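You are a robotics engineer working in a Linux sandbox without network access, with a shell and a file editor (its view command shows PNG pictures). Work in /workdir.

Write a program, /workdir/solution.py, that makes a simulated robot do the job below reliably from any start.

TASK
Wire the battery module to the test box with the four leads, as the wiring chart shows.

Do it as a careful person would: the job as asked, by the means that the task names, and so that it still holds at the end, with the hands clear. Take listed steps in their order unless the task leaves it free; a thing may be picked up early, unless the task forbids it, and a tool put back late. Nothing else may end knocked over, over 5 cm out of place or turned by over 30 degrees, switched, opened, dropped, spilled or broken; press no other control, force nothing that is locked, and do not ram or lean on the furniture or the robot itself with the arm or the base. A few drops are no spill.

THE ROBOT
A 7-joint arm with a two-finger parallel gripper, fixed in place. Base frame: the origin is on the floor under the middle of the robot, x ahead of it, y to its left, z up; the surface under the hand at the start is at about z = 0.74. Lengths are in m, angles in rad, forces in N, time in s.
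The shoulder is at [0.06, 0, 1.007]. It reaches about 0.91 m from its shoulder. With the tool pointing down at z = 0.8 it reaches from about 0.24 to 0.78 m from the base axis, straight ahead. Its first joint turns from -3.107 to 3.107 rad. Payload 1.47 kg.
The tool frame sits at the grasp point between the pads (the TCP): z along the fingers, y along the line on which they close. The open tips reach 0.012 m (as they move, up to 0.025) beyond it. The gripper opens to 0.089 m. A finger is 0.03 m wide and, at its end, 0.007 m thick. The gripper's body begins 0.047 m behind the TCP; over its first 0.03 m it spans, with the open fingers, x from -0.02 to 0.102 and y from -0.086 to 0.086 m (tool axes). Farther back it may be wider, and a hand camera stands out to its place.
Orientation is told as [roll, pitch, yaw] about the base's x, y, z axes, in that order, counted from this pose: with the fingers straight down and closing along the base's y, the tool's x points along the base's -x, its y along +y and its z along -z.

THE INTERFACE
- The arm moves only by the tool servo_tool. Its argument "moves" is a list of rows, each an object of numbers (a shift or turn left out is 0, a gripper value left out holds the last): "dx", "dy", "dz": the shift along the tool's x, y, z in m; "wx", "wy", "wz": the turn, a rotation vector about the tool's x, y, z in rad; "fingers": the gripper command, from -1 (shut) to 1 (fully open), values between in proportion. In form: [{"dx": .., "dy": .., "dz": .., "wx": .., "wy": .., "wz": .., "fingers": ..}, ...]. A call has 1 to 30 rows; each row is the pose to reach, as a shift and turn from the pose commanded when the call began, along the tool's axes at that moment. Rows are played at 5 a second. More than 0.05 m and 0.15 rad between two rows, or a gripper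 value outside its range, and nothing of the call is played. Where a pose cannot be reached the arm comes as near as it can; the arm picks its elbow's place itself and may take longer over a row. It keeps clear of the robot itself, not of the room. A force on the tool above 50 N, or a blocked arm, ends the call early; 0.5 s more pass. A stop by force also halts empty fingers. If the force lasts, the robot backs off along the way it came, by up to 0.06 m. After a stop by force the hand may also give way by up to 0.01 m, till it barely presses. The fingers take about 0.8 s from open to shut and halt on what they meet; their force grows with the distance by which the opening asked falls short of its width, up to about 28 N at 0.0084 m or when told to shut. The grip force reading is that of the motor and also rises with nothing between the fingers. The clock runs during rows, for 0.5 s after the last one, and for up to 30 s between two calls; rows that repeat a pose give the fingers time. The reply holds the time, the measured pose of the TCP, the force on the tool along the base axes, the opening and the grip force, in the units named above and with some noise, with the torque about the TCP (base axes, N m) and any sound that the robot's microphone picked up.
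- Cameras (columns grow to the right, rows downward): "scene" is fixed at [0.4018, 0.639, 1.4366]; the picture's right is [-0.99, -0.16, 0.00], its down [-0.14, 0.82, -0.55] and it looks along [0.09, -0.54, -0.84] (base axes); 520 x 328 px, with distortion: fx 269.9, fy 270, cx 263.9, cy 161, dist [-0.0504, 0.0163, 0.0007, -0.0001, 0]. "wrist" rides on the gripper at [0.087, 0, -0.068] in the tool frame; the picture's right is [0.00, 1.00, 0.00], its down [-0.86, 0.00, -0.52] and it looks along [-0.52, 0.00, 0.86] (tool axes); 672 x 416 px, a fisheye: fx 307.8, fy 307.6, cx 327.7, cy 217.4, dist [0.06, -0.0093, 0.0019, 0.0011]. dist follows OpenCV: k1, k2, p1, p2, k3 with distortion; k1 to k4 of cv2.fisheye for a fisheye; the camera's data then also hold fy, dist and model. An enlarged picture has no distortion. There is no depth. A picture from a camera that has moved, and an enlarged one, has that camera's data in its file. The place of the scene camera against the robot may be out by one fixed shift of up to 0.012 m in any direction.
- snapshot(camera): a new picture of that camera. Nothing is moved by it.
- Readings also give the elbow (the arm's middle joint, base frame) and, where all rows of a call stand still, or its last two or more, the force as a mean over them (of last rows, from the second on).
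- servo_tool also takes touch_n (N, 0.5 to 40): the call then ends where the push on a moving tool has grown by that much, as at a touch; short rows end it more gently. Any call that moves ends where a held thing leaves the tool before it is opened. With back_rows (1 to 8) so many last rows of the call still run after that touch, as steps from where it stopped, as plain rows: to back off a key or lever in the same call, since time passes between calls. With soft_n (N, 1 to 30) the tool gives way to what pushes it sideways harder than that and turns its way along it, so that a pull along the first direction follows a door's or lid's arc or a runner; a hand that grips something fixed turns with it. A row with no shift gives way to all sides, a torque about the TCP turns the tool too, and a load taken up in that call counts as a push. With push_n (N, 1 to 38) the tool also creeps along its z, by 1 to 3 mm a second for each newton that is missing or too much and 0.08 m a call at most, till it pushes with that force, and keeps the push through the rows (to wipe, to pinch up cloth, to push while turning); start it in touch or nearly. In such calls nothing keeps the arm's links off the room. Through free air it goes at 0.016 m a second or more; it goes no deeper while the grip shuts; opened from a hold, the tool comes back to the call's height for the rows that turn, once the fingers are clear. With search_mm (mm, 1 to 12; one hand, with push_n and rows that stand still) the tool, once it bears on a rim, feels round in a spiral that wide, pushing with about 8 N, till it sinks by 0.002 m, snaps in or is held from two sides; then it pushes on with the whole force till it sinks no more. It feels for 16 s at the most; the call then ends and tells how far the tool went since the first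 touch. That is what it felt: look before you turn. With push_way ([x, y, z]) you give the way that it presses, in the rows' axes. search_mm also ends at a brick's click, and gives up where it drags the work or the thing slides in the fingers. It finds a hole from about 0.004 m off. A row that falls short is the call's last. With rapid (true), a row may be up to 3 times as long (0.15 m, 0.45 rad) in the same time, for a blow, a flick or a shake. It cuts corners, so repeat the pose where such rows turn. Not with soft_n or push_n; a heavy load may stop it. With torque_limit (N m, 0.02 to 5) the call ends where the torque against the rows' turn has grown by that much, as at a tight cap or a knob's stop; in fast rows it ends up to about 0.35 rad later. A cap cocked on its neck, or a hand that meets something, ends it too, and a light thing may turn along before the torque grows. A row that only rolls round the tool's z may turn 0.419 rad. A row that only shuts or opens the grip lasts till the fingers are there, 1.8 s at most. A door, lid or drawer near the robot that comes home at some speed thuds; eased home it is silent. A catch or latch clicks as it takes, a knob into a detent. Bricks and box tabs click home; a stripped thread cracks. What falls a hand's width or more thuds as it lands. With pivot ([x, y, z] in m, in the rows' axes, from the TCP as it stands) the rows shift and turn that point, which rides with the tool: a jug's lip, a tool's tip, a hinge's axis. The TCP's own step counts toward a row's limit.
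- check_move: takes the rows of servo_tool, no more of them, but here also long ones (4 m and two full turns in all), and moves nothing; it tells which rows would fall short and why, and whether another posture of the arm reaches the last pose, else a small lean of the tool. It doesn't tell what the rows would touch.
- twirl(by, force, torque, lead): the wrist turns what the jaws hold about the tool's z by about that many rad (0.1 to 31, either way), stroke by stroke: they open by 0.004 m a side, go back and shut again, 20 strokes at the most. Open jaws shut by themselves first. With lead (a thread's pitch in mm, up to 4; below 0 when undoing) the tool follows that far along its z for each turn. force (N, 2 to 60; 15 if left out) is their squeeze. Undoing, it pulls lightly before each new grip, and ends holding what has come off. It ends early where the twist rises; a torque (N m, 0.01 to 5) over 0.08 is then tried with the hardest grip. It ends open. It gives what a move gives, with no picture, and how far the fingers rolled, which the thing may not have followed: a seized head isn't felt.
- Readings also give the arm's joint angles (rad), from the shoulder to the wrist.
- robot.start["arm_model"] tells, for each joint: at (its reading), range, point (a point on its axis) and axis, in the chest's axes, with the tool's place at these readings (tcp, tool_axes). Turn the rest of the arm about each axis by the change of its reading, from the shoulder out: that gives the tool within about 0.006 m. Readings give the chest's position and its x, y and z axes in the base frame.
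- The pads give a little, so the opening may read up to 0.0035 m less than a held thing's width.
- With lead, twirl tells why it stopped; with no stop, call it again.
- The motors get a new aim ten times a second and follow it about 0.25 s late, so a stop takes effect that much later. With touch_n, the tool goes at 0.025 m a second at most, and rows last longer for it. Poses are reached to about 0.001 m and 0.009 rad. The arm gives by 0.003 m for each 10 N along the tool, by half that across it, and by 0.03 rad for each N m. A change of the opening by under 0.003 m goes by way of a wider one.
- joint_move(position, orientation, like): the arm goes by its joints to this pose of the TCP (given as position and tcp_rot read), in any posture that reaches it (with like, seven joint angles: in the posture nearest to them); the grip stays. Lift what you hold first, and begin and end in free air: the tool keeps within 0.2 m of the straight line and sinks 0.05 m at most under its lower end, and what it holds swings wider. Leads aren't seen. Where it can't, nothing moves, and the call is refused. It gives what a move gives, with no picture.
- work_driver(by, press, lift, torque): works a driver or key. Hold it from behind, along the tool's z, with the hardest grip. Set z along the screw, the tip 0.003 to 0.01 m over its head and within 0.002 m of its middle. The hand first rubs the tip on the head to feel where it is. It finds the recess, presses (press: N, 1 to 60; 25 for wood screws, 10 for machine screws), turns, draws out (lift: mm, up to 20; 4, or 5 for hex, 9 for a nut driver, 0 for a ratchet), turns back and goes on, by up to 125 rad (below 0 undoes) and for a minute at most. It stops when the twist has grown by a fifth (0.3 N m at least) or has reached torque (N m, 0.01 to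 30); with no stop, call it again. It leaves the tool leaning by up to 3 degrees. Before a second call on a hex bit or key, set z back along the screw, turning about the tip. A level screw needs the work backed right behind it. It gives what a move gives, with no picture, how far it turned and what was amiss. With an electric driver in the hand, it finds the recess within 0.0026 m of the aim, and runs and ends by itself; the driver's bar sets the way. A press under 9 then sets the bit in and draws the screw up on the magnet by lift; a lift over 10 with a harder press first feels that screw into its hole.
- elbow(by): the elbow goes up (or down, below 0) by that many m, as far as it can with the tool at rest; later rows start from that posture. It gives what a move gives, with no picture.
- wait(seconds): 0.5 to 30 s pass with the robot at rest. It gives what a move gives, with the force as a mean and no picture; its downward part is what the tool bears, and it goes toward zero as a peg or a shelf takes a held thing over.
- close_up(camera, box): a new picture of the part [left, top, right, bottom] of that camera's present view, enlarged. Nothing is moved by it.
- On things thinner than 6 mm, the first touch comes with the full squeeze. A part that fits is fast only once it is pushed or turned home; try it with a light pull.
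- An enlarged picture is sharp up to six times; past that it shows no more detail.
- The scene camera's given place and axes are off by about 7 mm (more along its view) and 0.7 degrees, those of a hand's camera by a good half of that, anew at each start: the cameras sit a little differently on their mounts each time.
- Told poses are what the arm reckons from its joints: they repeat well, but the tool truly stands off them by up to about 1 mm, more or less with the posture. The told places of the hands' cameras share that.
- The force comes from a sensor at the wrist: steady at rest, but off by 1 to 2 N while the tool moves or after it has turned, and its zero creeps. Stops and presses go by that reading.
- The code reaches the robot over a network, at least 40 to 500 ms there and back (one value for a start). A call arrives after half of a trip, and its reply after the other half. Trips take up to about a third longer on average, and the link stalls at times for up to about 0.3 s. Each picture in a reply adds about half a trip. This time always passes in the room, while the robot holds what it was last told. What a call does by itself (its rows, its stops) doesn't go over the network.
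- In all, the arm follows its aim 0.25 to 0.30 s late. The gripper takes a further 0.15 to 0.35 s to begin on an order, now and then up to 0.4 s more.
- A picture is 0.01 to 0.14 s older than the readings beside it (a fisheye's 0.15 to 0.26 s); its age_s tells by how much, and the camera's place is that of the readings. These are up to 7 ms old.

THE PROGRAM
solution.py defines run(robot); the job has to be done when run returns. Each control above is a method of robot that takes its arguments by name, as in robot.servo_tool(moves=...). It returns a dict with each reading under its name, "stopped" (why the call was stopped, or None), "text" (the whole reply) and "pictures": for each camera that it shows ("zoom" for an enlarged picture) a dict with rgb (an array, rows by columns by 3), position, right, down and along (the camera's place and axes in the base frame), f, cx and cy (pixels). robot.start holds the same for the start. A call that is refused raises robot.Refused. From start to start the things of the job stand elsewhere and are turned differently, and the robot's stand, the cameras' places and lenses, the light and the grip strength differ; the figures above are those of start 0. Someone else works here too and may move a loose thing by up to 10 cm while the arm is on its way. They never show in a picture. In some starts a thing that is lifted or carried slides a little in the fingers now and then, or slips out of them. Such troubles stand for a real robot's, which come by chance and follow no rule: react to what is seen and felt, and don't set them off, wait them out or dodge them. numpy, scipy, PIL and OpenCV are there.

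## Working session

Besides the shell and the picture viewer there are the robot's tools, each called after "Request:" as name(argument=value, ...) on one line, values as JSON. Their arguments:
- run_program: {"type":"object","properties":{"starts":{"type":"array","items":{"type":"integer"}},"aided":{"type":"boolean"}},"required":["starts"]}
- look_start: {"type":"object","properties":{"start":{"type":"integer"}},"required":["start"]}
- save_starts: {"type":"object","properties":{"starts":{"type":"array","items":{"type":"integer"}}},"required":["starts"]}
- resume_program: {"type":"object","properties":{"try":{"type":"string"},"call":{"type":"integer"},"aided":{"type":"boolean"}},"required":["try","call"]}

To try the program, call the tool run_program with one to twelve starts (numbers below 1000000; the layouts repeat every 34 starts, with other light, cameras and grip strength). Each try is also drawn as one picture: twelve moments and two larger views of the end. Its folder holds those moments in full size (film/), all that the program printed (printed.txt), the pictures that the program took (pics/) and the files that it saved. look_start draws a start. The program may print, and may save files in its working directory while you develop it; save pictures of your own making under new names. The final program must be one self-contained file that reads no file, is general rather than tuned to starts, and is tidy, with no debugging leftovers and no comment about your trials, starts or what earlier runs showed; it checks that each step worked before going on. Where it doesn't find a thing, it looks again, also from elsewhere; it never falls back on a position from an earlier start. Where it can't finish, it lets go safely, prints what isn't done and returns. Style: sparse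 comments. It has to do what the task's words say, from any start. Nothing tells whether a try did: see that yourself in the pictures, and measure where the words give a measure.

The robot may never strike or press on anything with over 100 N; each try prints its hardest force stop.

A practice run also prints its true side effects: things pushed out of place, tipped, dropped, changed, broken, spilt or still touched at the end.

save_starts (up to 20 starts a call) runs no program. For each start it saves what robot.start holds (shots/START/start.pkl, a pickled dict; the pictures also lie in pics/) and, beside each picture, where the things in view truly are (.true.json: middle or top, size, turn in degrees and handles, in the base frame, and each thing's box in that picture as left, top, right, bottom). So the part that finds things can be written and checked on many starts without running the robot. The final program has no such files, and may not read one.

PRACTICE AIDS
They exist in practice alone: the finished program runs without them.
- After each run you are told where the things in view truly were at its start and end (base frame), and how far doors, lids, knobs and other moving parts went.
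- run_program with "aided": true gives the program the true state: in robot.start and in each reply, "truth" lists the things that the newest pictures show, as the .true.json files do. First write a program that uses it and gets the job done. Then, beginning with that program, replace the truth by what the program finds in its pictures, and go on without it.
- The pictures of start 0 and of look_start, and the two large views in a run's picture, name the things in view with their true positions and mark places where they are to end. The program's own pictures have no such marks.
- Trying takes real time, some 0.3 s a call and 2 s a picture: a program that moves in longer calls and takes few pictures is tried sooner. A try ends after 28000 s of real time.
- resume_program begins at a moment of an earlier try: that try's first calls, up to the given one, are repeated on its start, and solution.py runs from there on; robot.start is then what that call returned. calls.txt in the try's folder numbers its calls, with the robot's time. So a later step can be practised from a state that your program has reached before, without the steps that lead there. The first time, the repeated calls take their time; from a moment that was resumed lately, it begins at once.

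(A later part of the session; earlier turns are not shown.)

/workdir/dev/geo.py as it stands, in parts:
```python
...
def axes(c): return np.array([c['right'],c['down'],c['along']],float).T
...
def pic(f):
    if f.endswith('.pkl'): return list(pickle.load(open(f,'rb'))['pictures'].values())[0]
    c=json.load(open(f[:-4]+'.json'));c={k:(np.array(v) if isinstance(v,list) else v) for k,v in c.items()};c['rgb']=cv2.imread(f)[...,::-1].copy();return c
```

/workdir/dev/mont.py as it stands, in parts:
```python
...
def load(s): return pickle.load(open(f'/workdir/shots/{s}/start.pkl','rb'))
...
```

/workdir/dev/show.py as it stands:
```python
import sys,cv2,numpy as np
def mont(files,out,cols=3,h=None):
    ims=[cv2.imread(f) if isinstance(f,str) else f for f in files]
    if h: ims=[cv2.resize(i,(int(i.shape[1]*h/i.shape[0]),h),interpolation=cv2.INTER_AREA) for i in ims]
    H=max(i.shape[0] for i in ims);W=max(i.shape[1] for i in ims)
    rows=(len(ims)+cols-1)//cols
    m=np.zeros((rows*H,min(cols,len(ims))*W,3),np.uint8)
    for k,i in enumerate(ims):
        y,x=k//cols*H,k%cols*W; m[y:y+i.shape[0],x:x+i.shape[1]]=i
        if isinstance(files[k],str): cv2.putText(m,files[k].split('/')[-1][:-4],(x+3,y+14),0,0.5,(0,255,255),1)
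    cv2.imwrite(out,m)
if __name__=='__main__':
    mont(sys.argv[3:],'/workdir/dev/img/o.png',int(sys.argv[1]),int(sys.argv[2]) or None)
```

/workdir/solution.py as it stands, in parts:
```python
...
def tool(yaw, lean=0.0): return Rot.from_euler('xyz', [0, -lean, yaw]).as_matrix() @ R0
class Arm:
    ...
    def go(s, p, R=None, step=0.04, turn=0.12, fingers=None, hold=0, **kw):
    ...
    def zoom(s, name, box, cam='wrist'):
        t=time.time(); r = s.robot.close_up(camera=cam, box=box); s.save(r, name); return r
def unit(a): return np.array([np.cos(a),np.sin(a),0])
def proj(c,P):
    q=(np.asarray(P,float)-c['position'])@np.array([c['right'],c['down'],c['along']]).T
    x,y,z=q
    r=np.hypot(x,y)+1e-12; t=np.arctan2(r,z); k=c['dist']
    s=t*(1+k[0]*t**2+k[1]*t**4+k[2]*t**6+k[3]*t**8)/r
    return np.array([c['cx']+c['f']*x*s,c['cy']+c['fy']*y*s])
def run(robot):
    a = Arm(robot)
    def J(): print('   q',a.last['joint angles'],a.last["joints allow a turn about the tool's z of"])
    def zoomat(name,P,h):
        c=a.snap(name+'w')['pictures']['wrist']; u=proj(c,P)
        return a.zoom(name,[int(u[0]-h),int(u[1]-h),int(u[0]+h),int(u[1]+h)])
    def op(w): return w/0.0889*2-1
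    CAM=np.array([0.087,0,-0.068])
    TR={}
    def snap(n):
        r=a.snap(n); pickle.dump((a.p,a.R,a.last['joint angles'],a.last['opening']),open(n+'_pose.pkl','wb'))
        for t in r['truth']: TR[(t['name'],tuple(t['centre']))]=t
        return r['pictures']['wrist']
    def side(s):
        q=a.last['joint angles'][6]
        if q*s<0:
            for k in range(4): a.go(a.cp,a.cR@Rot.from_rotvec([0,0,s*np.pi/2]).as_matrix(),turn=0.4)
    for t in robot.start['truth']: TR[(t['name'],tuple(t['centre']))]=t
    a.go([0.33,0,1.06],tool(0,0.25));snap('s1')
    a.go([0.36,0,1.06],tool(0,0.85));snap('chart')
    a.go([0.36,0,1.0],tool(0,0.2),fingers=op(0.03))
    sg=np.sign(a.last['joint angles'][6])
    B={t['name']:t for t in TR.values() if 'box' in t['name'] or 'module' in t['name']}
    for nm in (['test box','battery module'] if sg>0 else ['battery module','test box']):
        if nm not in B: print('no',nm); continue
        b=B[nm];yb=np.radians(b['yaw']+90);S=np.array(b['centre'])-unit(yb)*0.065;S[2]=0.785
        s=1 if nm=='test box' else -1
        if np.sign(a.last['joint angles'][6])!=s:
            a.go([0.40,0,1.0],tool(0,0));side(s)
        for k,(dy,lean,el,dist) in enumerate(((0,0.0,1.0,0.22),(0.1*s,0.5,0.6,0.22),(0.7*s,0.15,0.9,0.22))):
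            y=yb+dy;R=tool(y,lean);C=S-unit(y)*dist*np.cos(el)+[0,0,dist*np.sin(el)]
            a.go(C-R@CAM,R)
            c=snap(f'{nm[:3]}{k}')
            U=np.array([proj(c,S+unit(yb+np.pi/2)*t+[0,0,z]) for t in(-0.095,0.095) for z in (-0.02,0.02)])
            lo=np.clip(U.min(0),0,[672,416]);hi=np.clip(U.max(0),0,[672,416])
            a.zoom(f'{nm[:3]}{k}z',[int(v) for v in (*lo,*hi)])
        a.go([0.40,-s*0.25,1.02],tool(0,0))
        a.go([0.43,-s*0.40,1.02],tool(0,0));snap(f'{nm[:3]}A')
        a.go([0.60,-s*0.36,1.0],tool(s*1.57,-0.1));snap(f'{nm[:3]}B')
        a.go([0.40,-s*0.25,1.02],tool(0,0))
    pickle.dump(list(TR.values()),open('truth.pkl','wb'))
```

```bash
cd /workdir; mkdir -p src; python3 - <<'E'
import pickle,numpy as np
from scipy.spatial.transform import Rotation as Rot
np.set_printoptions(precision=4,suppress=True,linewidth=200)
R0=np.diag([-1.,1,-1]);L=[]
for s in range(34):
    d=pickle.load(open(f'/workdir/shots/{s}/start.pkl','rb'));c=d['pictures']['wrist']
    R=Rot.from_euler('xyz',d['tcp_rot']).as_matrix()@R0
    L.append(np.r_[R.T@(c['position']-d['position']),R.T@c['along'],R.T@c['right'],c['cx'],c['cy'],c['f'],c['dist']])
L=np.array(L);print(L.mean(0));print(L.std(0))
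E
cat > src/a_geom.py <<'E'
"""Wire the battery module to the test box with the four leads, as the chart shows."""
import itertools

import cv2
import numpy as np
from scipy import ndimage
from scipy.optimize import least_squares
from scipy.spatial.transform import Rotation

UP = np.array([0.0, 0.0, 1.0])
BENCH_Z = 0.74

# Both units have the same footprint and socket row; offsets run left to right as the robot sees them.
UNIT_WIDTH, UNIT_DEPTH = 0.22, 0.13
UNIT_HEIGHT = {"module": 0.088, "box": 0.115}
SOCKET_OFFSETS = np.array([0.0735, 0.0245, -0.0245, -0.0735])
SOCKET_HEIGHT, DISC_RADIUS = 0.045, 0.009


def heading(yaw):
    return np.array([np.cos(yaw), np.sin(yaw), 0.0])


def wrap(angle):
    return (angle + np.pi) % (2 * np.pi) - np.pi


def turn(vector):
    return Rotation.from_rotvec(vector).as_matrix()


def tool_axes(yaw, lean=0.0, roll=0.0):
    """Fingers down, camera looking along yaw; a positive lean swings the fingertips that way."""
    return Rotation.from_euler("xyz", [roll, -lean, yaw]).as_matrix() @ np.diag([-1.0, 1.0, -1.0])


def sample(image, uv):
    """Bilinear lookup at pixel places of any shape; NaN outside the picture."""
    flat = np.asarray(uv, np.float32).reshape(-1, 2)
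    count = len(flat)
    flat = np.vstack([flat, np.zeros((-count % 1024, 2), np.float32)]).reshape(-1, 1024, 2)
    out = cv2.remap(image, flat, None, cv2.INTER_LINEAR, borderMode=cv2.BORDER_CONSTANT, borderValue=(np.nan,) * 4)
    return out.reshape(-1, *image.shape[2:])[:count].reshape(*np.shape(uv)[:-1], *image.shape[2:])


class View:
    """A picture of the hand's camera, corrected by the mount error (shift and turn in camera axes)."""

    def __init__(self, picture, mount=np.zeros(6)):
        self.rgb = picture["rgb"].astype(np.float32)
        self.log = np.log(self.rgb.mean(2) + 6.0)
        self.size = np.array(self.rgb.shape[1::-1])
        self.focal = np.array([picture["f"], picture.get("fy", picture["f"])])
        self.centre = np.array([picture["cx"], picture["cy"]])
        self.fisheye = picture["dist"] if picture.get("model") == "fisheye" else None
        self.told_origin = np.array(picture["position"], float)
        self.told_axes = Rotation.from_matrix(np.array([picture[k] for k in ("right", "down", "along")]).T).as_matrix()
        self.remount(mount)

    def remount(self, mount):
        self.origin = self.told_origin + self.told_axes @ mount[:3]
        self.axes = self.told_axes @ turn(mount[3:])

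    def bend(self, angle):
        return np.polyval([*self.fisheye[::-1], 1.0], angle ** 2)

    def project(self, points):
        local = (np.asarray(points) - self.origin) @ self.axes
        if self.fisheye is None:
            return self.centre + self.focal * local[..., :2] / np.maximum(local[..., 2:], 1e-3)
        radius = np.hypot(local[..., 0], local[..., 1]) + 1e-9
        angle = np.minimum(np.arctan2(radius, local[..., 2]), 1.6)
        return self.centre + self.focal * local[..., :2] * (angle * self.bend(angle) / radius)[..., None]

    def rays(self, uv):
        flat = (np.asarray(uv, float) - self.centre) / self.focal
        radius = np.linalg.norm(flat, axis=-1, keepdims=True) + 1e-9
        angle = np.arctan(radius)
        if self.fisheye is not None:
            for _ in range(10):
                angle = radius / self.bend(angle)
        return np.concatenate([flat / radius * np.sin(angle), np.cos(angle)], -1) @ self.axes.T

    def meet(self, uv, point, normal):
        """Where the rays through these pixels meet a plane."""
        rays = self.rays(uv)
        return self.origin + rays * (((point - self.origin) @ normal) / (rays @ normal))[..., None]
E
cat > src/b_units.py <<'E'


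class Unit:
    """The module or the test box, placed by the middle of its socket row and the way into its panel."""

    def __init__(self, kind, middle, yaw):
        self.kind, self.middle, self.yaw = kind, np.array(middle, float), float(yaw)
        self.face = None

    @property
    def inward(self):
        return heading(self.yaw)

    @property
    def left(self):
        return heading(self.yaw + np.pi / 2)

    def at(self, left, up=0.0, inward=0.0):
        left, up, inward = (np.asarray(v, float)[..., None] for v in (left, up, inward))
        return self.middle + left * self.left + up * UP + inward * self.inward

    def sockets(self):
        return self.at(SOCKET_OFFSETS)

    def block(self):
        """Centre, axes and half sizes."""
        height = UNIT_HEIGHT[self.kind]
        return (self.at(0.0, height / 2 - SOCKET_HEIGHT, UNIT_DEPTH / 2), np.array([self.inward, self.left, UP]).T,
                np.array([UNIT_DEPTH, UNIT_WIDTH, height]) / 2 + [0.002, 0.002, 0.0])


def find_units(view, bench):
    """Rows of four ringed holes: light rings on a dark panel are the module, dark on light the box."""
    spot = cv2.GaussianBlur(view.log, (0, 0), 2.2) - cv2.GaussianBlur(view.log, (0, 0), 0.9)
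    rows, cols = np.nonzero((spot == ndimage.maximum_filter(spot, 3)) & (spot > 0.01))
    near = np.stack(np.meshgrid([-1, 0, 1], [-1, 0, 1]), -1).reshape(-1, 2) + np.c_[cols, rows][:, None]
    weight = np.nan_to_num(np.maximum(sample(spot, near) - 0.5 * spot[rows, cols][:, None], 0))
    uv = (near * weight[..., None]).sum(1) / weight.sum(1)[:, None]
    holes = view.meet(uv, (bench + SOCKET_HEIGHT) * UP, UP)
    keep = (holes[:, 0] > 0.25) & (holes[:, 0] < 0.9) & (np.abs(holes[:, 1]) < 0.65)
    holes = holes[keep][np.argsort(-spot[rows, cols][keep])[:1200]]
    span = holes[:, None] - holes[None]
    length = np.linalg.norm(span, axis=-1)
    first, last = np.nonzero((np.abs(length - np.ptp(SOCKET_OFFSETS)) < 0.009) & (span[..., 1] > 0.4 * length))
    if not len(first):
        return {}
    left = span[first, last] / length[first, last][:, None]
    centres = holes[first][:, None] - span[first, last][:, None] * np.linspace(0, 1, 4)[:, None]
    angle = np.arange(8) * np.pi / 4
    ring = (left[:, None] * np.cos(angle)[:, None] + UP * np.sin(angle)[:, None])[:, None]
    hole = sample(view.log, view.project(centres))
    disc, outside = (sample(view.log, view.project(centres[:, :, None] + r * ring)) for r in (0.0058, 0.0122))
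    disc, outside = np.sort(disc), np.sort(outside)
    depth = disc[..., 1] - hole
    contrast = {"module": (disc[..., 1] - outside[..., -2]) / 3, "box": outside[..., 1] - disc[..., -2]}
    found = {}
    for kind, step in contrast.items():
        marks = np.nan_to_num(np.minimum(step, depth), nan=-1.0)
        score = (marks.min(1) + marks.mean(1)) / 2
        best = np.argmax(score)
        if marks[best].min() > 0.02 and score[best] > 0.04:
            found[kind] = Unit(kind, centres[best].mean(0), np.arctan2(-left[best, 0], left[best, 1]))
            found[kind].score = score[best], np.sort(score[np.linalg.norm(centres.mean(1) - centres[best].mean(0), axis=1) > 0.01])[-1]  # DBG
    return found


def find_disc(view, unit, index, reach=0.004):
    """The pixel of a socket's middle, from the rim of its ring, or None."""
    sign = 1.0 if unit.kind == "box" else -1.0
    angle = np.linspace(0, 2 * np.pi, 72, endpoint=False)
    way = np.c_[np.cos(angle), np.sin(angle)]
    radii = DISC_RADIUS + np.arange(-0.002, 0.00201, 0.0001)
    grey = cv2.GaussianBlur(view.rgb.mean(2), (0, 0), 0.8)

    def look(image, places):
        return sample(image, view.project(unit.at(places[..., 0], places[..., 1])))

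    steps = np.arange(-reach, reach + 1e-6, 0.0007)
    tries = np.stack(np.meshgrid(steps, steps), -1).reshape(-1, 1, 2) + [SOCKET_OFFSETS[index], 0.0]
    inner, outer = (look(view.log, tries + way[::3] * (DISC_RADIUS + d)) for d in (-0.001, 0.001))
    centre = tries[np.argmax(np.nan_to_num(np.clip(sign * (outer - inner), -0.2, 0.2)).mean(1)), 0]
    for _ in range(2):
        slope = np.nan_to_num(sign * np.diff(look(grey, centre + way[:, None] * radii[:, None]), axis=1))
        peak = ndimage.uniform_filter1d(slope, 3, axis=1).max(1, keepdims=True)
        weight = np.maximum(slope - 0.5 * peak, 0) + 1e-9
        rim = (weight * (radii[1:] + radii[:-1]) / 2).sum(1) / weight.sum(1)
        basis = np.c_[way, np.ones(len(way))]
        good = peak[:, 0] > 0.4 * np.percentile(peak, 75)
        for limit in (0.0008, 0.0004, 0.0003):
            if good.sum() < 40:
                return None
            fit = np.linalg.lstsq(basis[good], rim[good], rcond=None)[0]
            good = np.abs(basis @ fit - rim) < limit
        centre = centre + fit[:2]
    if good.sum() < 45 or abs(fit[2] - DISC_RADIUS) > 0.0008:
        return None
    return view.project(unit.at(*centre))
E
cat > dev/build.py <<'E'
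import glob,sys,re
def source(debug=True):
    s=''.join(open(f).read() for f in sorted(glob.glob('/workdir/src/*.py')) if debug or 'dbg' not in f)
    if not debug: s=''.join(l for l in s.splitlines(True) if '# DBG' not in l)
    return s
if __name__=='__main__':
    s=source('final' not in sys.argv)
    for a in sys.argv[1:]:
        if a.endswith('.py'): s+=open(a).read()
    open('/workdir/solution.py','w').write(s)
E
cat > dev/lib.py <<'E'
import sys,pickle,json,glob,os,time
sys.path.insert(0,'/workdir/dev')
from build import source
from show import mont
from geo import pic
open('/tmp/sol_dbg.py','w').write(source())
exec(compile(source(),'/tmp/sol_dbg.py','exec'))
np.set_printoptions(precision=4,suppress=True,linewidth=200)
def bgr(a): return np.nan_to_num(a).clip(0,255).astype(np.uint8)[...,::-1].copy()
OUT='/workdir/dev/img/o.png'
E
python3 - <<'E'
exec(open('/workdir/dev/lib.py').read())
for f in ['008_start21/s1','008_start1/s1','007_start7/s1','007_start7/s2']:
    v=View(pic(f'/workdir/runs/{f}.pkl'));t=time.time();u=find_units(v,0.74)
    print(f,round(time.time()-t,2),[(k,x.block()[0],round(np.degrees(x.yaw)-90),np.round(x.score,2)) for k,x in u.items()])
for s in range(34):
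    v=View(pickle.load(open(f'/workdir/shots/{s}/start.pkl','rb'))['pictures']['wrist']);u=find_units(v,0.74)
    print(s,[(k,np.round(x.block()[0][:2],2).tolist(),round(np.degrees(x.yaw)-90),np.round(x.score,2).tolist()) for k,x in u.items()])
E
```

```text
[  0.0866  -0.      -0.0687  -0.5171   0.0001   0.8559   0.0002   1.       0.     327.7    217.4    307.8      0.06    -0.0093   0.0019   0.0011]
[0.0004 0.0003 0.0003 0.001  0.0009 0.0006 0.0012 0.     0.0009 0.     0.     0.     0.     0.     0.     0.    ]
008_start21/s1 2.75 [('box', array([ 0.6786, -0.1451,  0.7975]), -92, array([ 0.24, -0.02], dtype=float32))]
008_start1/s1 0.37 [('module', array([0.5428, 0.0487, 0.784 ]), -88, array([0.44, 0.18], dtype=float32)), ('box', array([ 0.5811, -0.2179,  0.7975]), -105, array([ 0.19, -0.01], dtype=float32))]
007_start7/s1 0.39 [('box', array([ 0.5634, -0.1583,  0.7975]), -89, array([ 0.22, -0.04], dtype=float32))]
007_start7/s2 0.21 [('module', array([0.5724, 0.1058, 0.784 ]), -82, array([ 0.47, -0.05], dtype=float32)), ('box', array([ 0.5594, -0.1585,  0.7975]), -89, array([ 0.26, -0.04], dtype=float32))]
0 [('box', [0.52, -0.13], -104, [0.14000000059604645, -0.029999999329447746])]
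1 [('box', [0.58, -0.22], -105, [0.18000000715255737, -0.05999999865889549])]
2 [('box', [0.6, -0.21], -125, [0.18000000715255737, -0.029999999329447746])]
3 [('box', [0.51, -0.11], -77, [0.17000000178813934, -0.009999999776482582])]
4 [('box', [0.62, -0.11], -88, [0.23999999463558197, -0.019999999552965164])]
5 [('module', [0.76, 0.15], -78, [0.11999999731779099, 0.05999999865889549])]
6 []
7 [('box', [0.56, -0.16], -89, [0.20000000298023224, -0.019999999552965164])]
8 [('box', [0.57, -0.28], -113, [0.18000000715255737, 0.009999999776482582])]
9 [('module', [0.72, 0.23], -57, [0.07000000029802322, 0.07000000029802322]), ('box', [0.6, -0.12], -74, [0.18000000715255737, -0.019999999552965164])]
10 [('box', [0.66, -0.14], -97, [0.20999999344348907, -0.009999999776482582])]
11 []
12 [('box', [0.66, -0.06], -100, [0.18000000715255737, 0.07000000029802322])]
13 []
14 [('module', [0.63, 0.22], -82, [0.3499999940395355, 0.05000000074505806]), ('box', [0.7, -0.07], -97, [0.23000000417232513, -0.009999999776482582])]
15 [('box', [0.59, -0.16], -117, [0.23000000417232513, -0.009999999776482582])]
16 [('box', [0.6, -0.2], -110, [0.23000000417232513, -0.029999999329447746])]
17 [('box', [0.57, -0.08], -104, [0.18000000715255737, 0.12999999523162842])]
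18 [('module', [0.82, 0.08], -81, [0.05000000074505806, 0.05000000074505806]), ('box', [0.66, -0.21], -94, [0.18000000715255737, -0.019999999552965164])]
19 [('box', [0.57, -0.07], -83, [0.20999999344348907, -0.019999999552965164])]
20 [('box', [0.62, -0.23], -103, [0.20000000298023224, -0.019999999552965164])]
21 [('box', [0.68, -0.15], -92, [0.2199999988079071, -0.009999999776482582])]
22 [('module', [0.77, 0.04], -75, [0.05000000074505806, -0.009999999776482582]), ('box', [0.67, -0.3], -107, [0.25999999046325684, -0.009999999776482582])]
23 []
24 [('module', [0.84, 0.13], -86, [0.10000000149011612, 0.09000000357627869]), ('box', [0.69, -0.17], -105, [0.2199999988079071, -0.029999999329447746])]
25 [('module', [0.86, 0.18], -77, [0.20000000298023224, 0.1599999964237213]), ('box', [0.66, -0.14], -92, [0.23999999463558197, -0.009999999776482582])]
26 [('module', [0.72, 0.2], -70, [0.44999998807907104, 0.0]), ('box', [0.72, -0.1], -110, [0.23999999463558197, -0.019999999552965164])]
27 [('box', [0.54, -0.15], -92, [0.12999999523162842, -0.029999999329447746])]
28 [('box', [0.61, -0.2], -98, [0.20999999344348907, -0.029999999329447746])]
29 [('box', [0.61, -0.24], -106, [0.17000000178813934, 0.05000000074505806])]
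30 [('box', [0.6, -0.22], -79, [0.15000000596046448, 0.03999999910593033])]
31 [('module', [0.68, 0.18], -51, [0.18000000715255737, 0.17000000178813934]), ('box', [0.61, -0.13], -91, [0.20000000298023224, -0.019999999552965164])]
32 [('module', [0.75, 0.22], -55, [0.09000000357627869, 0.05999999865889549]), ('box', [0.68, -0.07], -75, [0.2199999988079071, -0.019999999552965164])]
33 [('box', [0.61, -0.14], -109, [0.1899999976158142, -0.05999999865889549])]/tmp/sol_dbg.py:125: RuntimeWarning: invalid value encountered in divide
  uv = (near * weight[..., None]).sum(1) / weight.sum(1)[:, None]
```

```bash
cd /workdir; python3 dev/show.py 3 0 runs/008_start21/pics/0{02,04}_wrist.png $(ls runs/008_start21/pics/*wrist.png | tail -2) $(ls runs/008_start1/pics/*wrist.png | sed -n '7,8p')
```

```text
(no output)
```

View /workdir/dev/img/o.png

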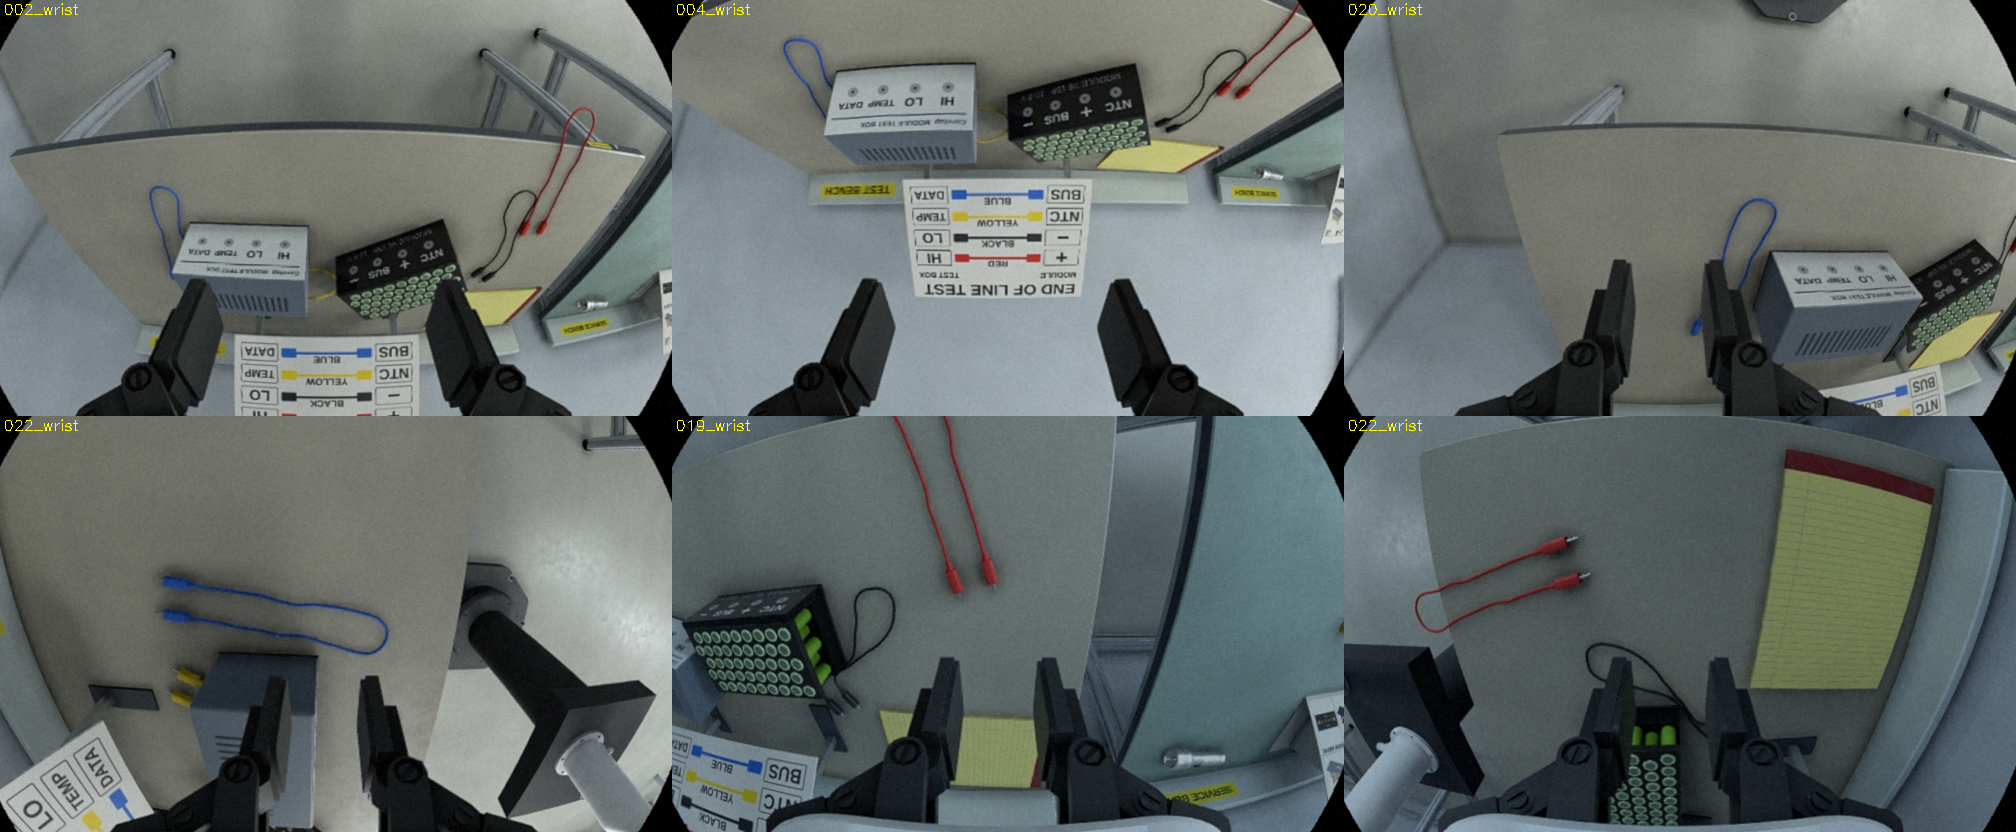

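```bash
cd /workdir; python3 - <<'E'
s=open('solution.py').read()
i=s.index("    CAM=np.array")
h=s[:i]
open('dev/collect.py','w').write('\n'+h+'''    CAM=np.array([0.087,0,-0.068])
    TR={}
    def snap(n):
        r=a.snap(n); pickle.dump((a.p,a.R,a.last['joint angles'],a.last['opening']),open(n+'_pose.pkl','wb'))
        for t in r['truth']: TR[(t['name'],tuple(t['centre']))]=t
        return r['pictures']['wrist']
    def side(s):
        q=a.last['joint angles'][6]
        if q*s<0:
            for k in range(4): a.go(a.cp,a.cR@Rot.from_rotvec([0,0,s*np.pi/2]).as_matrix(),turn=0.4)
    for t in robot.start['truth']: TR[(t['name'],tuple(t['centre']))]=t
    a.go([0.33,0,1.06],tool(0,0.1),fingers=-0.95,hold=3);snap('s1')
    a.go([0.36,0,1.06],tool(0,0.85));snap('chart')
    a.go([0.34,0,0.98],tool(0,0.5));c=snap('s2')
    B=find_units(View(c),0.74)
    print({k:np.round(u.score,2).tolist() for k,u in B.items()})
    for k,box in enumerate(([70,20,370,300],[290,20,590,300])):
        u=find_units(View(a.zoom(f's2z{k}',box)['pictures']['zoom']),0.74)
        for kk,x in u.items():
            if kk not in B or x.score[0]>B[kk].score[0]: B[kk]=x
    a.go([0.36,0,1.0],tool(0,0.2))
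    sg=np.sign(a.last['joint angles'][6])
    for nm in (['box','module'] if sg>0 else ['module','box']):
        if nm not in B: print('no',nm); continue
        b=B[nm];yb=b.yaw;S=b.middle
        s=1 if nm=='box' else -1
        if np.sign(a.last['joint angles'][6])!=s:
            a.go([0.40,0,1.0],tool(0,0))
            for k in range(2): a.go(a.cp,a.cR@Rot.from_rotvec([0,0,s*np.pi/2]).as_matrix(),turn=0.4)
            xm=max(u.middle[0] for u in B.values());ym=np.mean([u.middle[1] for u in B.values()])
            a.go([xm+0.06,ym,1.06],tool(np.pi,-0.45));snap('rear')
            a.go([0.40,0,1.0],tool(np.pi,0))
            for k in range(2): a.go(a.cp,a.cR@Rot.from_rotvec([0,0,s*np.pi/2]).as_matrix(),turn=0.4)
        for k,(dy,lean,el,dist) in enumerate(((0,0.0,1.0,0.22),(0.1*s,0.5,0.6,0.22),(0.7*s,0.15,0.9,0.22))):
            y=yb+dy;R=tool(y,lean);C=S-unit(y)*dist*np.cos(el)+[0,0,dist*np.sin(el)]
            a.go(C-R@CAM,R)
            c=snap(f'{nm[:3]}{k}')
            U=np.array([proj(c,S+unit(yb+np.pi/2)*t+[0,0,z]) for t in(-0.1,0.1) for z in (-0.02,0.02)])
            lo=np.clip(U.min(0),0,[672,416]);hi=np.clip(U.max(0),0,[672,416])
            a.zoom(f'{nm[:3]}{k}z',[int(v) for v in (*lo,*hi)])
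        a.go([0.40,-s*0.25,1.02],tool(0,0))
        R=tool(s*1.57,-0.15)
        a.go(np.array([0.56,S[1]-s*0.33,1.12])-R@CAM,R);snap(f'{nm[:3]}B')
        a.go([0.40,-s*0.25,1.02],tool(0,0))
    pickle.dump(list(TR.values()),open('truth.pkl','wb'))
''')
E
sed -i 's/near\], \[-1, 0, 1\]/XX/; s/weight = np.nan_to_num(np.maximum(sample(spot, near) - 0.5 \* spot\[rows, cols\]\[:, None\], 0))/& + 1e-9/' src/b_units.py; python3 dev/build.py dev/collect.py
```

```text
(no output)
```

Request:
run_program(starts=[21,1,22,24], aided=true)

```text
start 21: the program ran to its end; ended at 74 s after 43 calls; force stops 0; side effects: none; picture: runs/009_start21/film.png
truly, at the start (base frame, m): red test lead middle [0.473, 0.405, 0.741]; red test plug middle [0.623, 0.436, 0.746], turned -87.0 degrees; red test plug middle [0.626, 0.392, 0.746], turned -87.0 degrees; black test lead middle [0.64, 0.369, 0.742]; black test plug middle [0.795, 0.378, 0.746], turned -120.0 degrees; blue test lead middle [0.637, -0.301, 0.742]; blue test plug middle [0.79, -0.31, 0.746], turned -102.0 degrees; blue test plug middle [0.781, -0.353, 0.746], turned -102.0 degrees; test box middle [0.678, -0.144, 0.798], turned -92.0 degrees
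truly, at the end (base frame, m): red test lead middle [0.473, 0.405, 0.741]; red test plug middle [0.623, 0.436, 0.746], turned -87.0 degrees; red test plug middle [0.626, 0.392, 0.746], turned -87.0 degrees; black test lead middle [0.64, 0.369, 0.742]; black test plug middle [0.795, 0.378, 0.746], turned -120.0 degrees; black test plug middle [0.773, 0.34, 0.746], turned -120.0 degrees; yellow test lead middle [0.752, -0.088, 0.766]; blue test lead middle [0.637, -0.301, 0.742]; blue test plug middle [0.79, -0.31, 0.746], turned -102.0 degrees; blue test plug middle [0.781, -0.353, 0.746], turned -102.0 degrees; battery module middle [0.711, 0.145, 0.784], turned -60.0 degrees
{'module': [0.4099999964237213, -0.019999999552965164], 'box': [0.25, -0.029999999329447746]}

start 1: the program ran to its end; ended at 72 s after 43 calls; force stops 0; side effects: none; picture: runs/009_start1/film.png
truly, at the start (base frame, m): red test lead middle [0.331, 0.326, 0.742]; red test plug middle [0.472, 0.387, 0.746], turned -75.0 degrees; red test plug middle [0.483, 0.344, 0.746], turned -75.0 degrees; black test lead middle [0.584, 0.184, 0.742]; black test plug middle [0.687, 0.15, 0.746], turned -61.0 degrees; black test plug middle [0.709, 0.111, 0.746], turned -61.0 degrees; yellow test lead middle [0.498, -0.502, 0.742]; yellow test plug middle [0.621, -0.409, 0.746], turned -69.0 degrees; yellow test plug middle [0.641, -0.449, 0.746], turned -59.0 degrees; blue test lead middle [0.437, -0.523, 0.745]; blue test plug middle [0.579, -0.508, 0.747], turned -101.0 degrees; blue test plug middle [0.596, -0.553, 0.746], turned -100.0 degrees; battery module middle [0.551, 0.05, 0.784], turned -88.0 degrees; test box middle [0.592, -0.222, 0.798], turned -105.0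 degrees
truly, at the end (base frame, m): red test lead middle [0.331, 0.326, 0.742]; red test plug middle [0.472, 0.387, 0.746], turned -75.0 degrees; red test plug middle [0.483, 0.344, 0.746], turned -75.0 degrees; black test lead middle [0.584, 0.184, 0.742]; black test plug middle [0.687, 0.15, 0.746], turned -61.0 degrees; black test plug middle [0.709, 0.111, 0.746], turned -61.0 degrees; yellow test lead middle [0.498, -0.502, 0.742]; yellow test plug middle [0.621, -0.409, 0.746], turned -69.0 degrees; yellow test plug middle [0.641, -0.449, 0.746], turned -59.0 degrees; blue test lead middle [0.437, -0.523, 0.745]; blue test plug middle [0.579, -0.508, 0.747], turned -101.0 degrees; blue test plug middle [0.596, -0.553, 0.746], turned -100.0 degrees; test box middle [0.592, -0.222, 0.798], turned -105.0 degrees; battery module middle [0.551, 0.05, 0.784], turned -88.0 degrees
{'module': [0.46000000834465027, -0.009999999776482582], 'box': [0.23000000417232513, -0.03999999910593033]}

start 22: the program ran to its end; ended at 75 s after 43 calls; force stops 0; side effects: none; picture: runs/009_start22/film.png
truly, at the start (base frame, m): red test lead middle [0.456, 0.316, 0.742]; red test plug middle [0.609, 0.316, 0.746], turned -98.0 degrees; red test plug middle [0.603, 0.272, 0.746], turned -98.0 degrees; black test lead middle [0.555, 0.14, 0.742]; black test plug middle [0.69, 0.212, 0.746], turned -70.0 degrees; black test plug middle [0.705, 0.17, 0.746], turned -70.0 degrees; yellow test lead middle [0.573, -0.485, 0.742]; blue test lead middle [0.446, -0.479, 0.744]; blue test plug middle [0.591, -0.55, 0.747], turned -123.0 degrees; blue test plug middle [0.535, -0.601, 0.746], turned -129.0 degrees; battery module middle [0.705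, -0.003, 0.784], turned -76.0 degrees
truly, at the end (base frame, m): red test lead middle [0.456, 0.316, 0.742]; red test plug middle [0.609, 0.316, 0.746], turned -98.0 degrees; red test plug middle [0.603, 0.272, 0.746], turned -98.0 degrees; black test lead middle [0.555, 0.14, 0.742]; black test plug middle [0.69, 0.212, 0.746], turned -70.0 degrees; black test plug middle [0.705, 0.17, 0.746], turned -70.0 degrees; yellow test lead middle [0.573, -0.485, 0.742]; yellow test plug middle [0.722, -0.45, 0.746], turned -85.0 degrees; yellow test plug middle [0.725, -0.494, 0.746], turned -84.0 degrees; blue test lead middle [0.446, -0.479, 0.744]; blue test plug middle [0.591, -0.55, 0.747], turned -123.0 degrees; blue test plug middle [0.535, -0.601, 0.746], turned -129.0 degrees; test box middle [0.666, -0.295, 0.798], turned -108.0 degrees
{'module': [0.4699999988079071, -0.019999999552965164], 'box': [0.25999999046325684, -0.009999999776482582]}
short [ 0.022 -0.04   0.003]

start 24: the program ran to its end; ended at 91 s after 43 calls; force stops 0; side effects: none; picture: runs/009_start24/film.png
truly, at the start (base frame, m): red test lead middle [0.485, 0.295, 0.743]; red test plug middle [0.604, 0.405, 0.746], turned -55.0 degrees; red test plug middle [0.61, 0.363, 0.747], turned -48.0 degrees; black test lead middle [0.623, 0.291, 0.742]; black test plug middle [0.775, 0.313, 0.746], turned -90.0 degrees; black test plug middle [0.776, 0.27, 0.746], turned -89.0 degrees; yellow test lead middle [0.731, -0.295, 0.787]; blue test lead middle [0.526, -0.418, 0.742]; blue test plug middle [0.674, -0.379, 0.746], turned -84.0 degrees; blue test plug middle [0.679, -0.423, 0.746], turned -84.0 degrees
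truly, at the end (base frame, m): red test lead middle [0.485, 0.295, 0.743]; red test plug middle [0.604, 0.405, 0.746], turned -55.0 degrees; red test plug middle [0.61, 0.363, 0.747], turned -48.0 degrees; black test lead middle [0.623, 0.291, 0.742]; black test plug middle [0.775, 0.313, 0.746], turned -90.0 degrees; black test plug middle [0.776, 0.27, 0.746], turned -89.0 degrees; yellow test lead middle [0.731, -0.295, 0.787]; blue test lead middle [0.526, -0.418, 0.742]; blue test plug middle [0.674, -0.379, 0.746], turned -84.0 degrees; blue test plug middle [0.679, -0.423, 0.746], turned -84.0 degrees; test box middle [0.685, -0.173, 0.798], turned -105.0 degrees
{'module': [0.44999998807907104, -0.019999999552965164], 'box': [0.25999999046325684, -0.019999999552965164]}
```

```bash
cd /workdir; python3 - <<'E'
exec(open('/workdir/dev/lib.py').read())
ims=[]
for s,ns in ((21,('rear','boxB','box2')),(24,('rear','boxB','box2')),(1,('rear','modB','s1'))):
    for n in ns: ims.append(bgr(pic(f'/workdir/runs/009_start{s}/{n}.pkl')['rgb']))
    print([(t['name'],t['centre'],t.get('top_z'),t.get('corners')) for t in pickle.load(open(f'/workdir/runs/009_start{s}/truth.pkl','rb')) if 'yellow' in t['name']])
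mont(ims,OUT,3)
E
```

```text
[('yellow test lead', [0.752, -0.088, 0.766], 0.811, [[0.75, 0.021, 0.779], [0.743, -0.196, 0.745], [0.769, -0.207, 0.747], [0.75, 0.021, 0.775]]), ('yellow test plug', [0.811, -0.18, 0.746], None, None), ('yellow test plug', [0.791, -0.219, 0.747], None, None)]
[('yellow test lead', [0.731, -0.295, 0.787], 0.866, [[0.663, -0.314, 0.818], [0.818, -0.337, 0.746], [0.822, -0.294, 0.746], [0.741, -0.238, 0.795]]), ('yellow test plug', [0.847, -0.296, 0.746], None, None), ('yellow test plug', [0.843, -0.34, 0.746], None, None)]
[('yellow test lead', [0.498, -0.502, 0.742], 0.746, [[0.397, -0.539, 0.742], [0.42, -0.574, 0.742], [0.619, -0.462, 0.746], [0.597, -0.418, 0.746]]), ('yellow test plug', [0.621, -0.409, 0.746], None, None), ('yellow test plug', [0.641, -0.449, 0.746], None, None)]
```

View /workdir/dev/img/o.png

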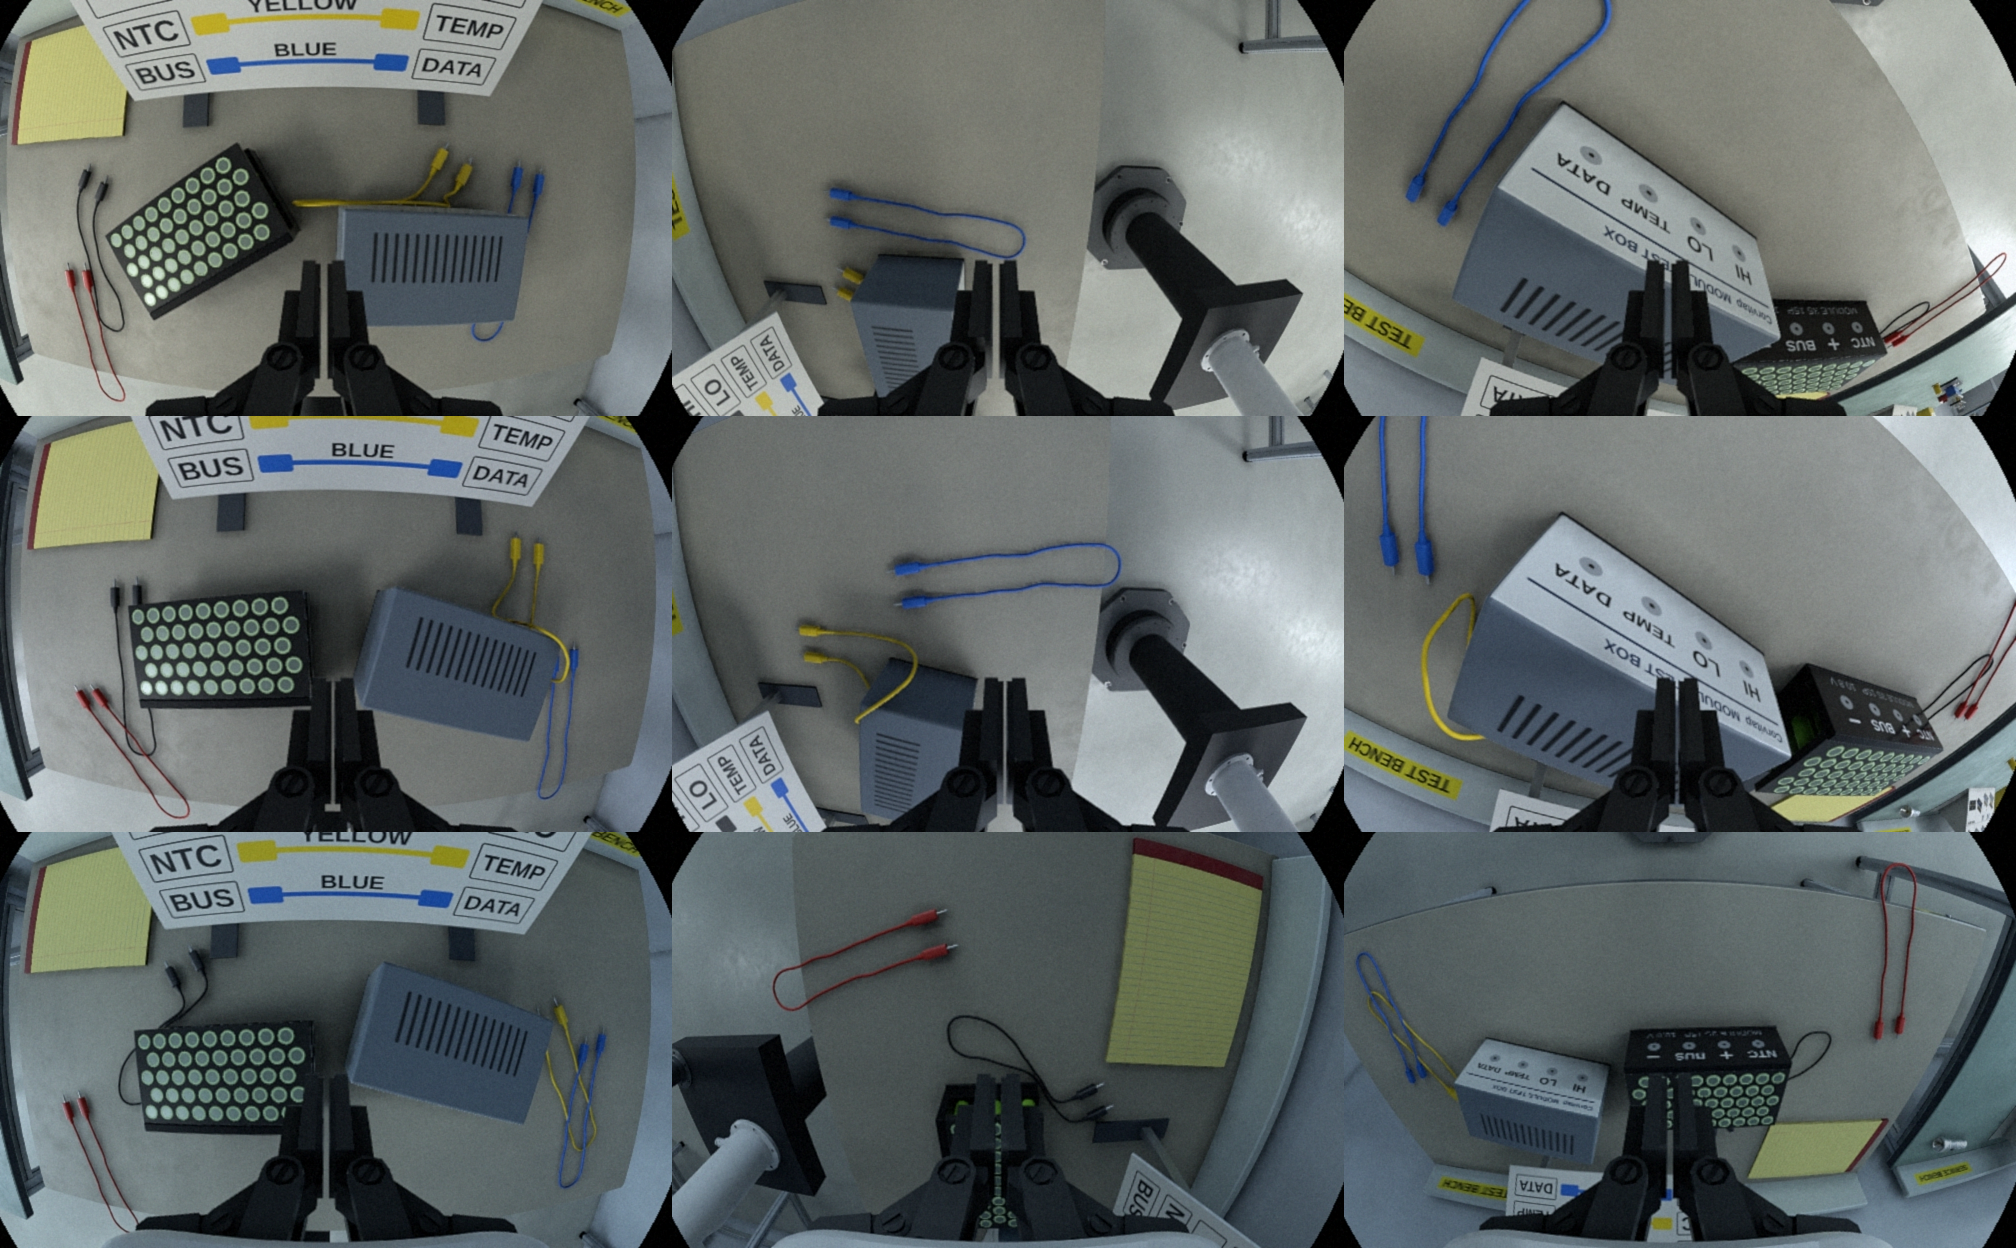

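```bash
cd /workdir; cat >> src/b_units.py <<'E'


def adjust(units, sightings, mount, free_mount):
    """Fit the units' places, and the camera's mount if asked, to (view, kind, socket, pixel) sightings."""
    start = np.concatenate([mount] + [[*unit.middle, unit.yaw] for unit in units])
    loose = np.array([0.004] * 3 + [0.008] * 3) * (1.0 if free_mount else 1e-4)

    def misfit(values):
        for k, unit in enumerate(units):
            unit.middle, unit.yaw = values[6 + 4 * k:9 + 4 * k].copy(), values[9 + 4 * k]
        places = {unit.kind: unit.sockets() for unit in units}
        for view in {s[0] for s in sightings}:
            view.remount(values[:6])
        errors = [np.cross(view.rays(pixel), places[kind][k] - view.origin) / 0.0002 for view, kind, k, pixel in sightings]
        heights = [(unit.middle[2] - units[0].middle[2]) / 0.0007 for unit in units]
        return np.concatenate(errors + [heights, (values[:6] - (0 if free_mount else mount)) / loose])

    values = least_squares(misfit, start, loss="soft_l1", x_scale=0.001, max_nfev=40).x
    return values[:6], 0.0002 * np.sqrt(np.mean(misfit(values)[:3 * len(sightings)] ** 2))
E
python3 - <<'E'
exec(open('/workdir/dev/lib.py').read())
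res={}
for s in (21,1,22,24):
    D=f'/workdir/runs/009_start{s}/'
    U=find_units(View(pic(D+'s2.pkl')),0.74)
    S=[]
    for kind,u in U.items():
        for k in range(3):
            v=View(pic(D+f'{kind[:3]}{k}z.pkl'))
            w=find_units(View(pic(D+f'{kind[:3]}{k}.pkl')),0.74).get(kind,u)
            px=[find_disc(v,w,i) for i in range(4)]
            print([p is not None for p in px],end=' ')
            S+=[(v,kind,i,p) for i,p in enumerate(px) if p is not None]
    m,e=adjust(list(U.values()),S,np.zeros(6),True)
    print('\n',s,m*1000,round(e*1000,3),[(k,u.block()[0],round(np.degrees(u.yaw)-90,1),u.middle[2]) for k,u in U.items()])
    print([(t['name'],t['centre'],t['yaw']) for t in pickle.load(open(D+'truth.pkl','rb')) if 'box' in t['name'] or 'module' in t['name']])
    print(np.array([((v.meet(p,U[k].middle,U[k].inward)-U[k].sockets()[i])@np.array([U[k].left,UP]).T) for v,k,i,p in S]).T*1000)
    res[s]=(m,{k:(u.middle,u.yaw) for k,u in U.items()})
pickle.dump(res,open('/workdir/dev/cal9.pkl','wb'))
E
```

```text
[True, True, True, True] [True, True, True, True] [True, True, True, True] [True, True, True, True] [True, True, True, True] [True, True, True, True] 
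 21 [  0.5798  -3.913  -11.5139  -2.0502   4.8397   0.2072] 0.097 [('module', array([0.712 , 0.1445, 0.7836]), np.float64(-60.3), np.float64(0.7845667915249792)), ('box', array([ 0.6789, -0.1436,  0.797 ]), np.float64(-92.3), np.float64(0.7845265041502826))]
[('test box', [0.678, -0.144, 0.798], -92.0), ('battery module', [0.711, 0.145, 0.784], -60.0)]
[[-0.2053 -0.1858 -0.0604  0.0675 -0.0212 -0.0548  0.0475  0.1699  0.1583 -0.0317 -0.0673 -0.0676  0.2103  0.0667  0.0092 -0.0664 -0.0275 -0.0946 -0.0588 -0.0318  0.0842  0.0858  0.1167  0.0815]
 [-0.1183 -0.0892 -0.0385 -0.0198  0.1706  0.1523  0.1543  0.1641 -0.1562 -0.1854 -0.2098 -0.2428  0.4348  0.4103  0.3767  0.3814 -0.1048 -0.0781 -0.0726 -0.0501 -0.1919 -0.191  -0.2076 -0.1954]]
[True, True, True, True] [True, True, True, False] [True, True, True, True] [True, True, True, True] [False, False, False, False] [True, True, True, True] 
 1 [ 0.5215  4.3505 -7.4305 -3.6004 -1.1512 -3.6676] 0.043 [('module', array([0.5514, 0.0493, 0.7845]), np.float64(-88.0), np.float64(0.7854659155769238)), ('box', array([ 0.5924, -0.2234,  0.7986]), np.float64(-104.9), np.float64(0.786072763718657))]
[('battery module', [0.551, 0.05, 0.784], -88.0), ('test box', [0.592, -0.222, 0.798], -105.0)]
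[[ 0.0259 -0.0647 -0.0407  0.0105  0.0023 -0.0965 -0.0693  0.1204  0.0284  0.0382  0.0233 -0.0452 -0.0937 -0.0205  0.0485  0.1056  0.0107  0.054   0.0652]
 [-0.0454 -0.0494  0.0087  0.0357 -0.0045  0.0597  0.1058  0.0321 -0.0321 -0.0743 -0.1276  0.0597  0.0691  0.0972  0.1186 -0.0268 -0.0757 -0.0907 -0.1209]]
[True, True, True, True] [True, True, True, True] [True, True, True, True] [True, True, True, True] [True, True, True, True] [True, True, True, True] 
 22 [-2.0295  1.3381 -3.1946  8.0022  2.6691  3.7129] 0.386 [('module', array([ 0.7048, -0.0038,  0.7851]), np.float64(-75.8), np.float64(0.786144835035259)), ('box', array([ 0.6659, -0.2933,  0.7971]), np.float64(-107.8), np.float64(0.7846368461194762))]
[('battery module', [0.705, -0.003, 0.784], -76.0), ('test box', [0.666, -0.295, 0.798], -108.0)]
[[ 0.9997  0.9636  1.0123  1.0396 -0.4313 -0.4839 -0.4277 -0.3797  0.0388 -0.0559  0.0216  0.1567 -0.1433 -0.3029 -0.3673 -0.4514  1.1875  1.0689  1.1076  1.1963 -0.3855 -0.2635 -0.1227 -0.0347]
 [ 0.4243  0.2572  0.0966 -0.0511 -0.2324 -0.1821 -0.1158 -0.0446  0.2075  0.2848  0.3623  0.4331 -0.4257 -0.3805 -0.3545 -0.3087 -0.1536 -0.1821 -0.2005 -0.2413  0.3291  0.3047  0.2942  0.2653]]
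[True, True, True, True] [True, True, True, True] [True, True, True, True] [True, True, True, True] [True, True, True, True] [True, True, True, True] 
 24 [-2.7555 -2.6349 -4.46    4.4055 -0.5529 -6.1447] 0.052 [('module', array([0.6995, 0.1153, 0.7839]), np.float64(-86.2), np.float64(0.7849250233475216)), ('box', array([ 0.6847, -0.1732,  0.7973]), np.float64(-104.7), np.float64(0.7848120656044755))]
[('battery module', [0.7, 0.115, 0.784], -86.0), ('test box', [0.685, -0.173, 0.798], -105.0)]
[[ 0.0443 -0.0526 -0.0602 -0.065  -0.008  -0.0255  0.0701  0.1898  0.0644 -0.0628 -0.0752 -0.0988 -0.002  -0.1095 -0.1047 -0.1405  0.0747  0.0478  0.1127  0.1681 -0.0479 -0.0596  0.0181  0.0684]
 [ 0.1687  0.086   0.0218 -0.0529 -0.1262 -0.0571  0.0016  0.0746 -0.0133 -0.0157 -0.0334 -0.0567  0.1018  0.0458  0.0139 -0.0414 -0.0599 -0.0084  0.0464  0.0937 -0.059  -0.0374 -0.0554 -0.0655]]
```

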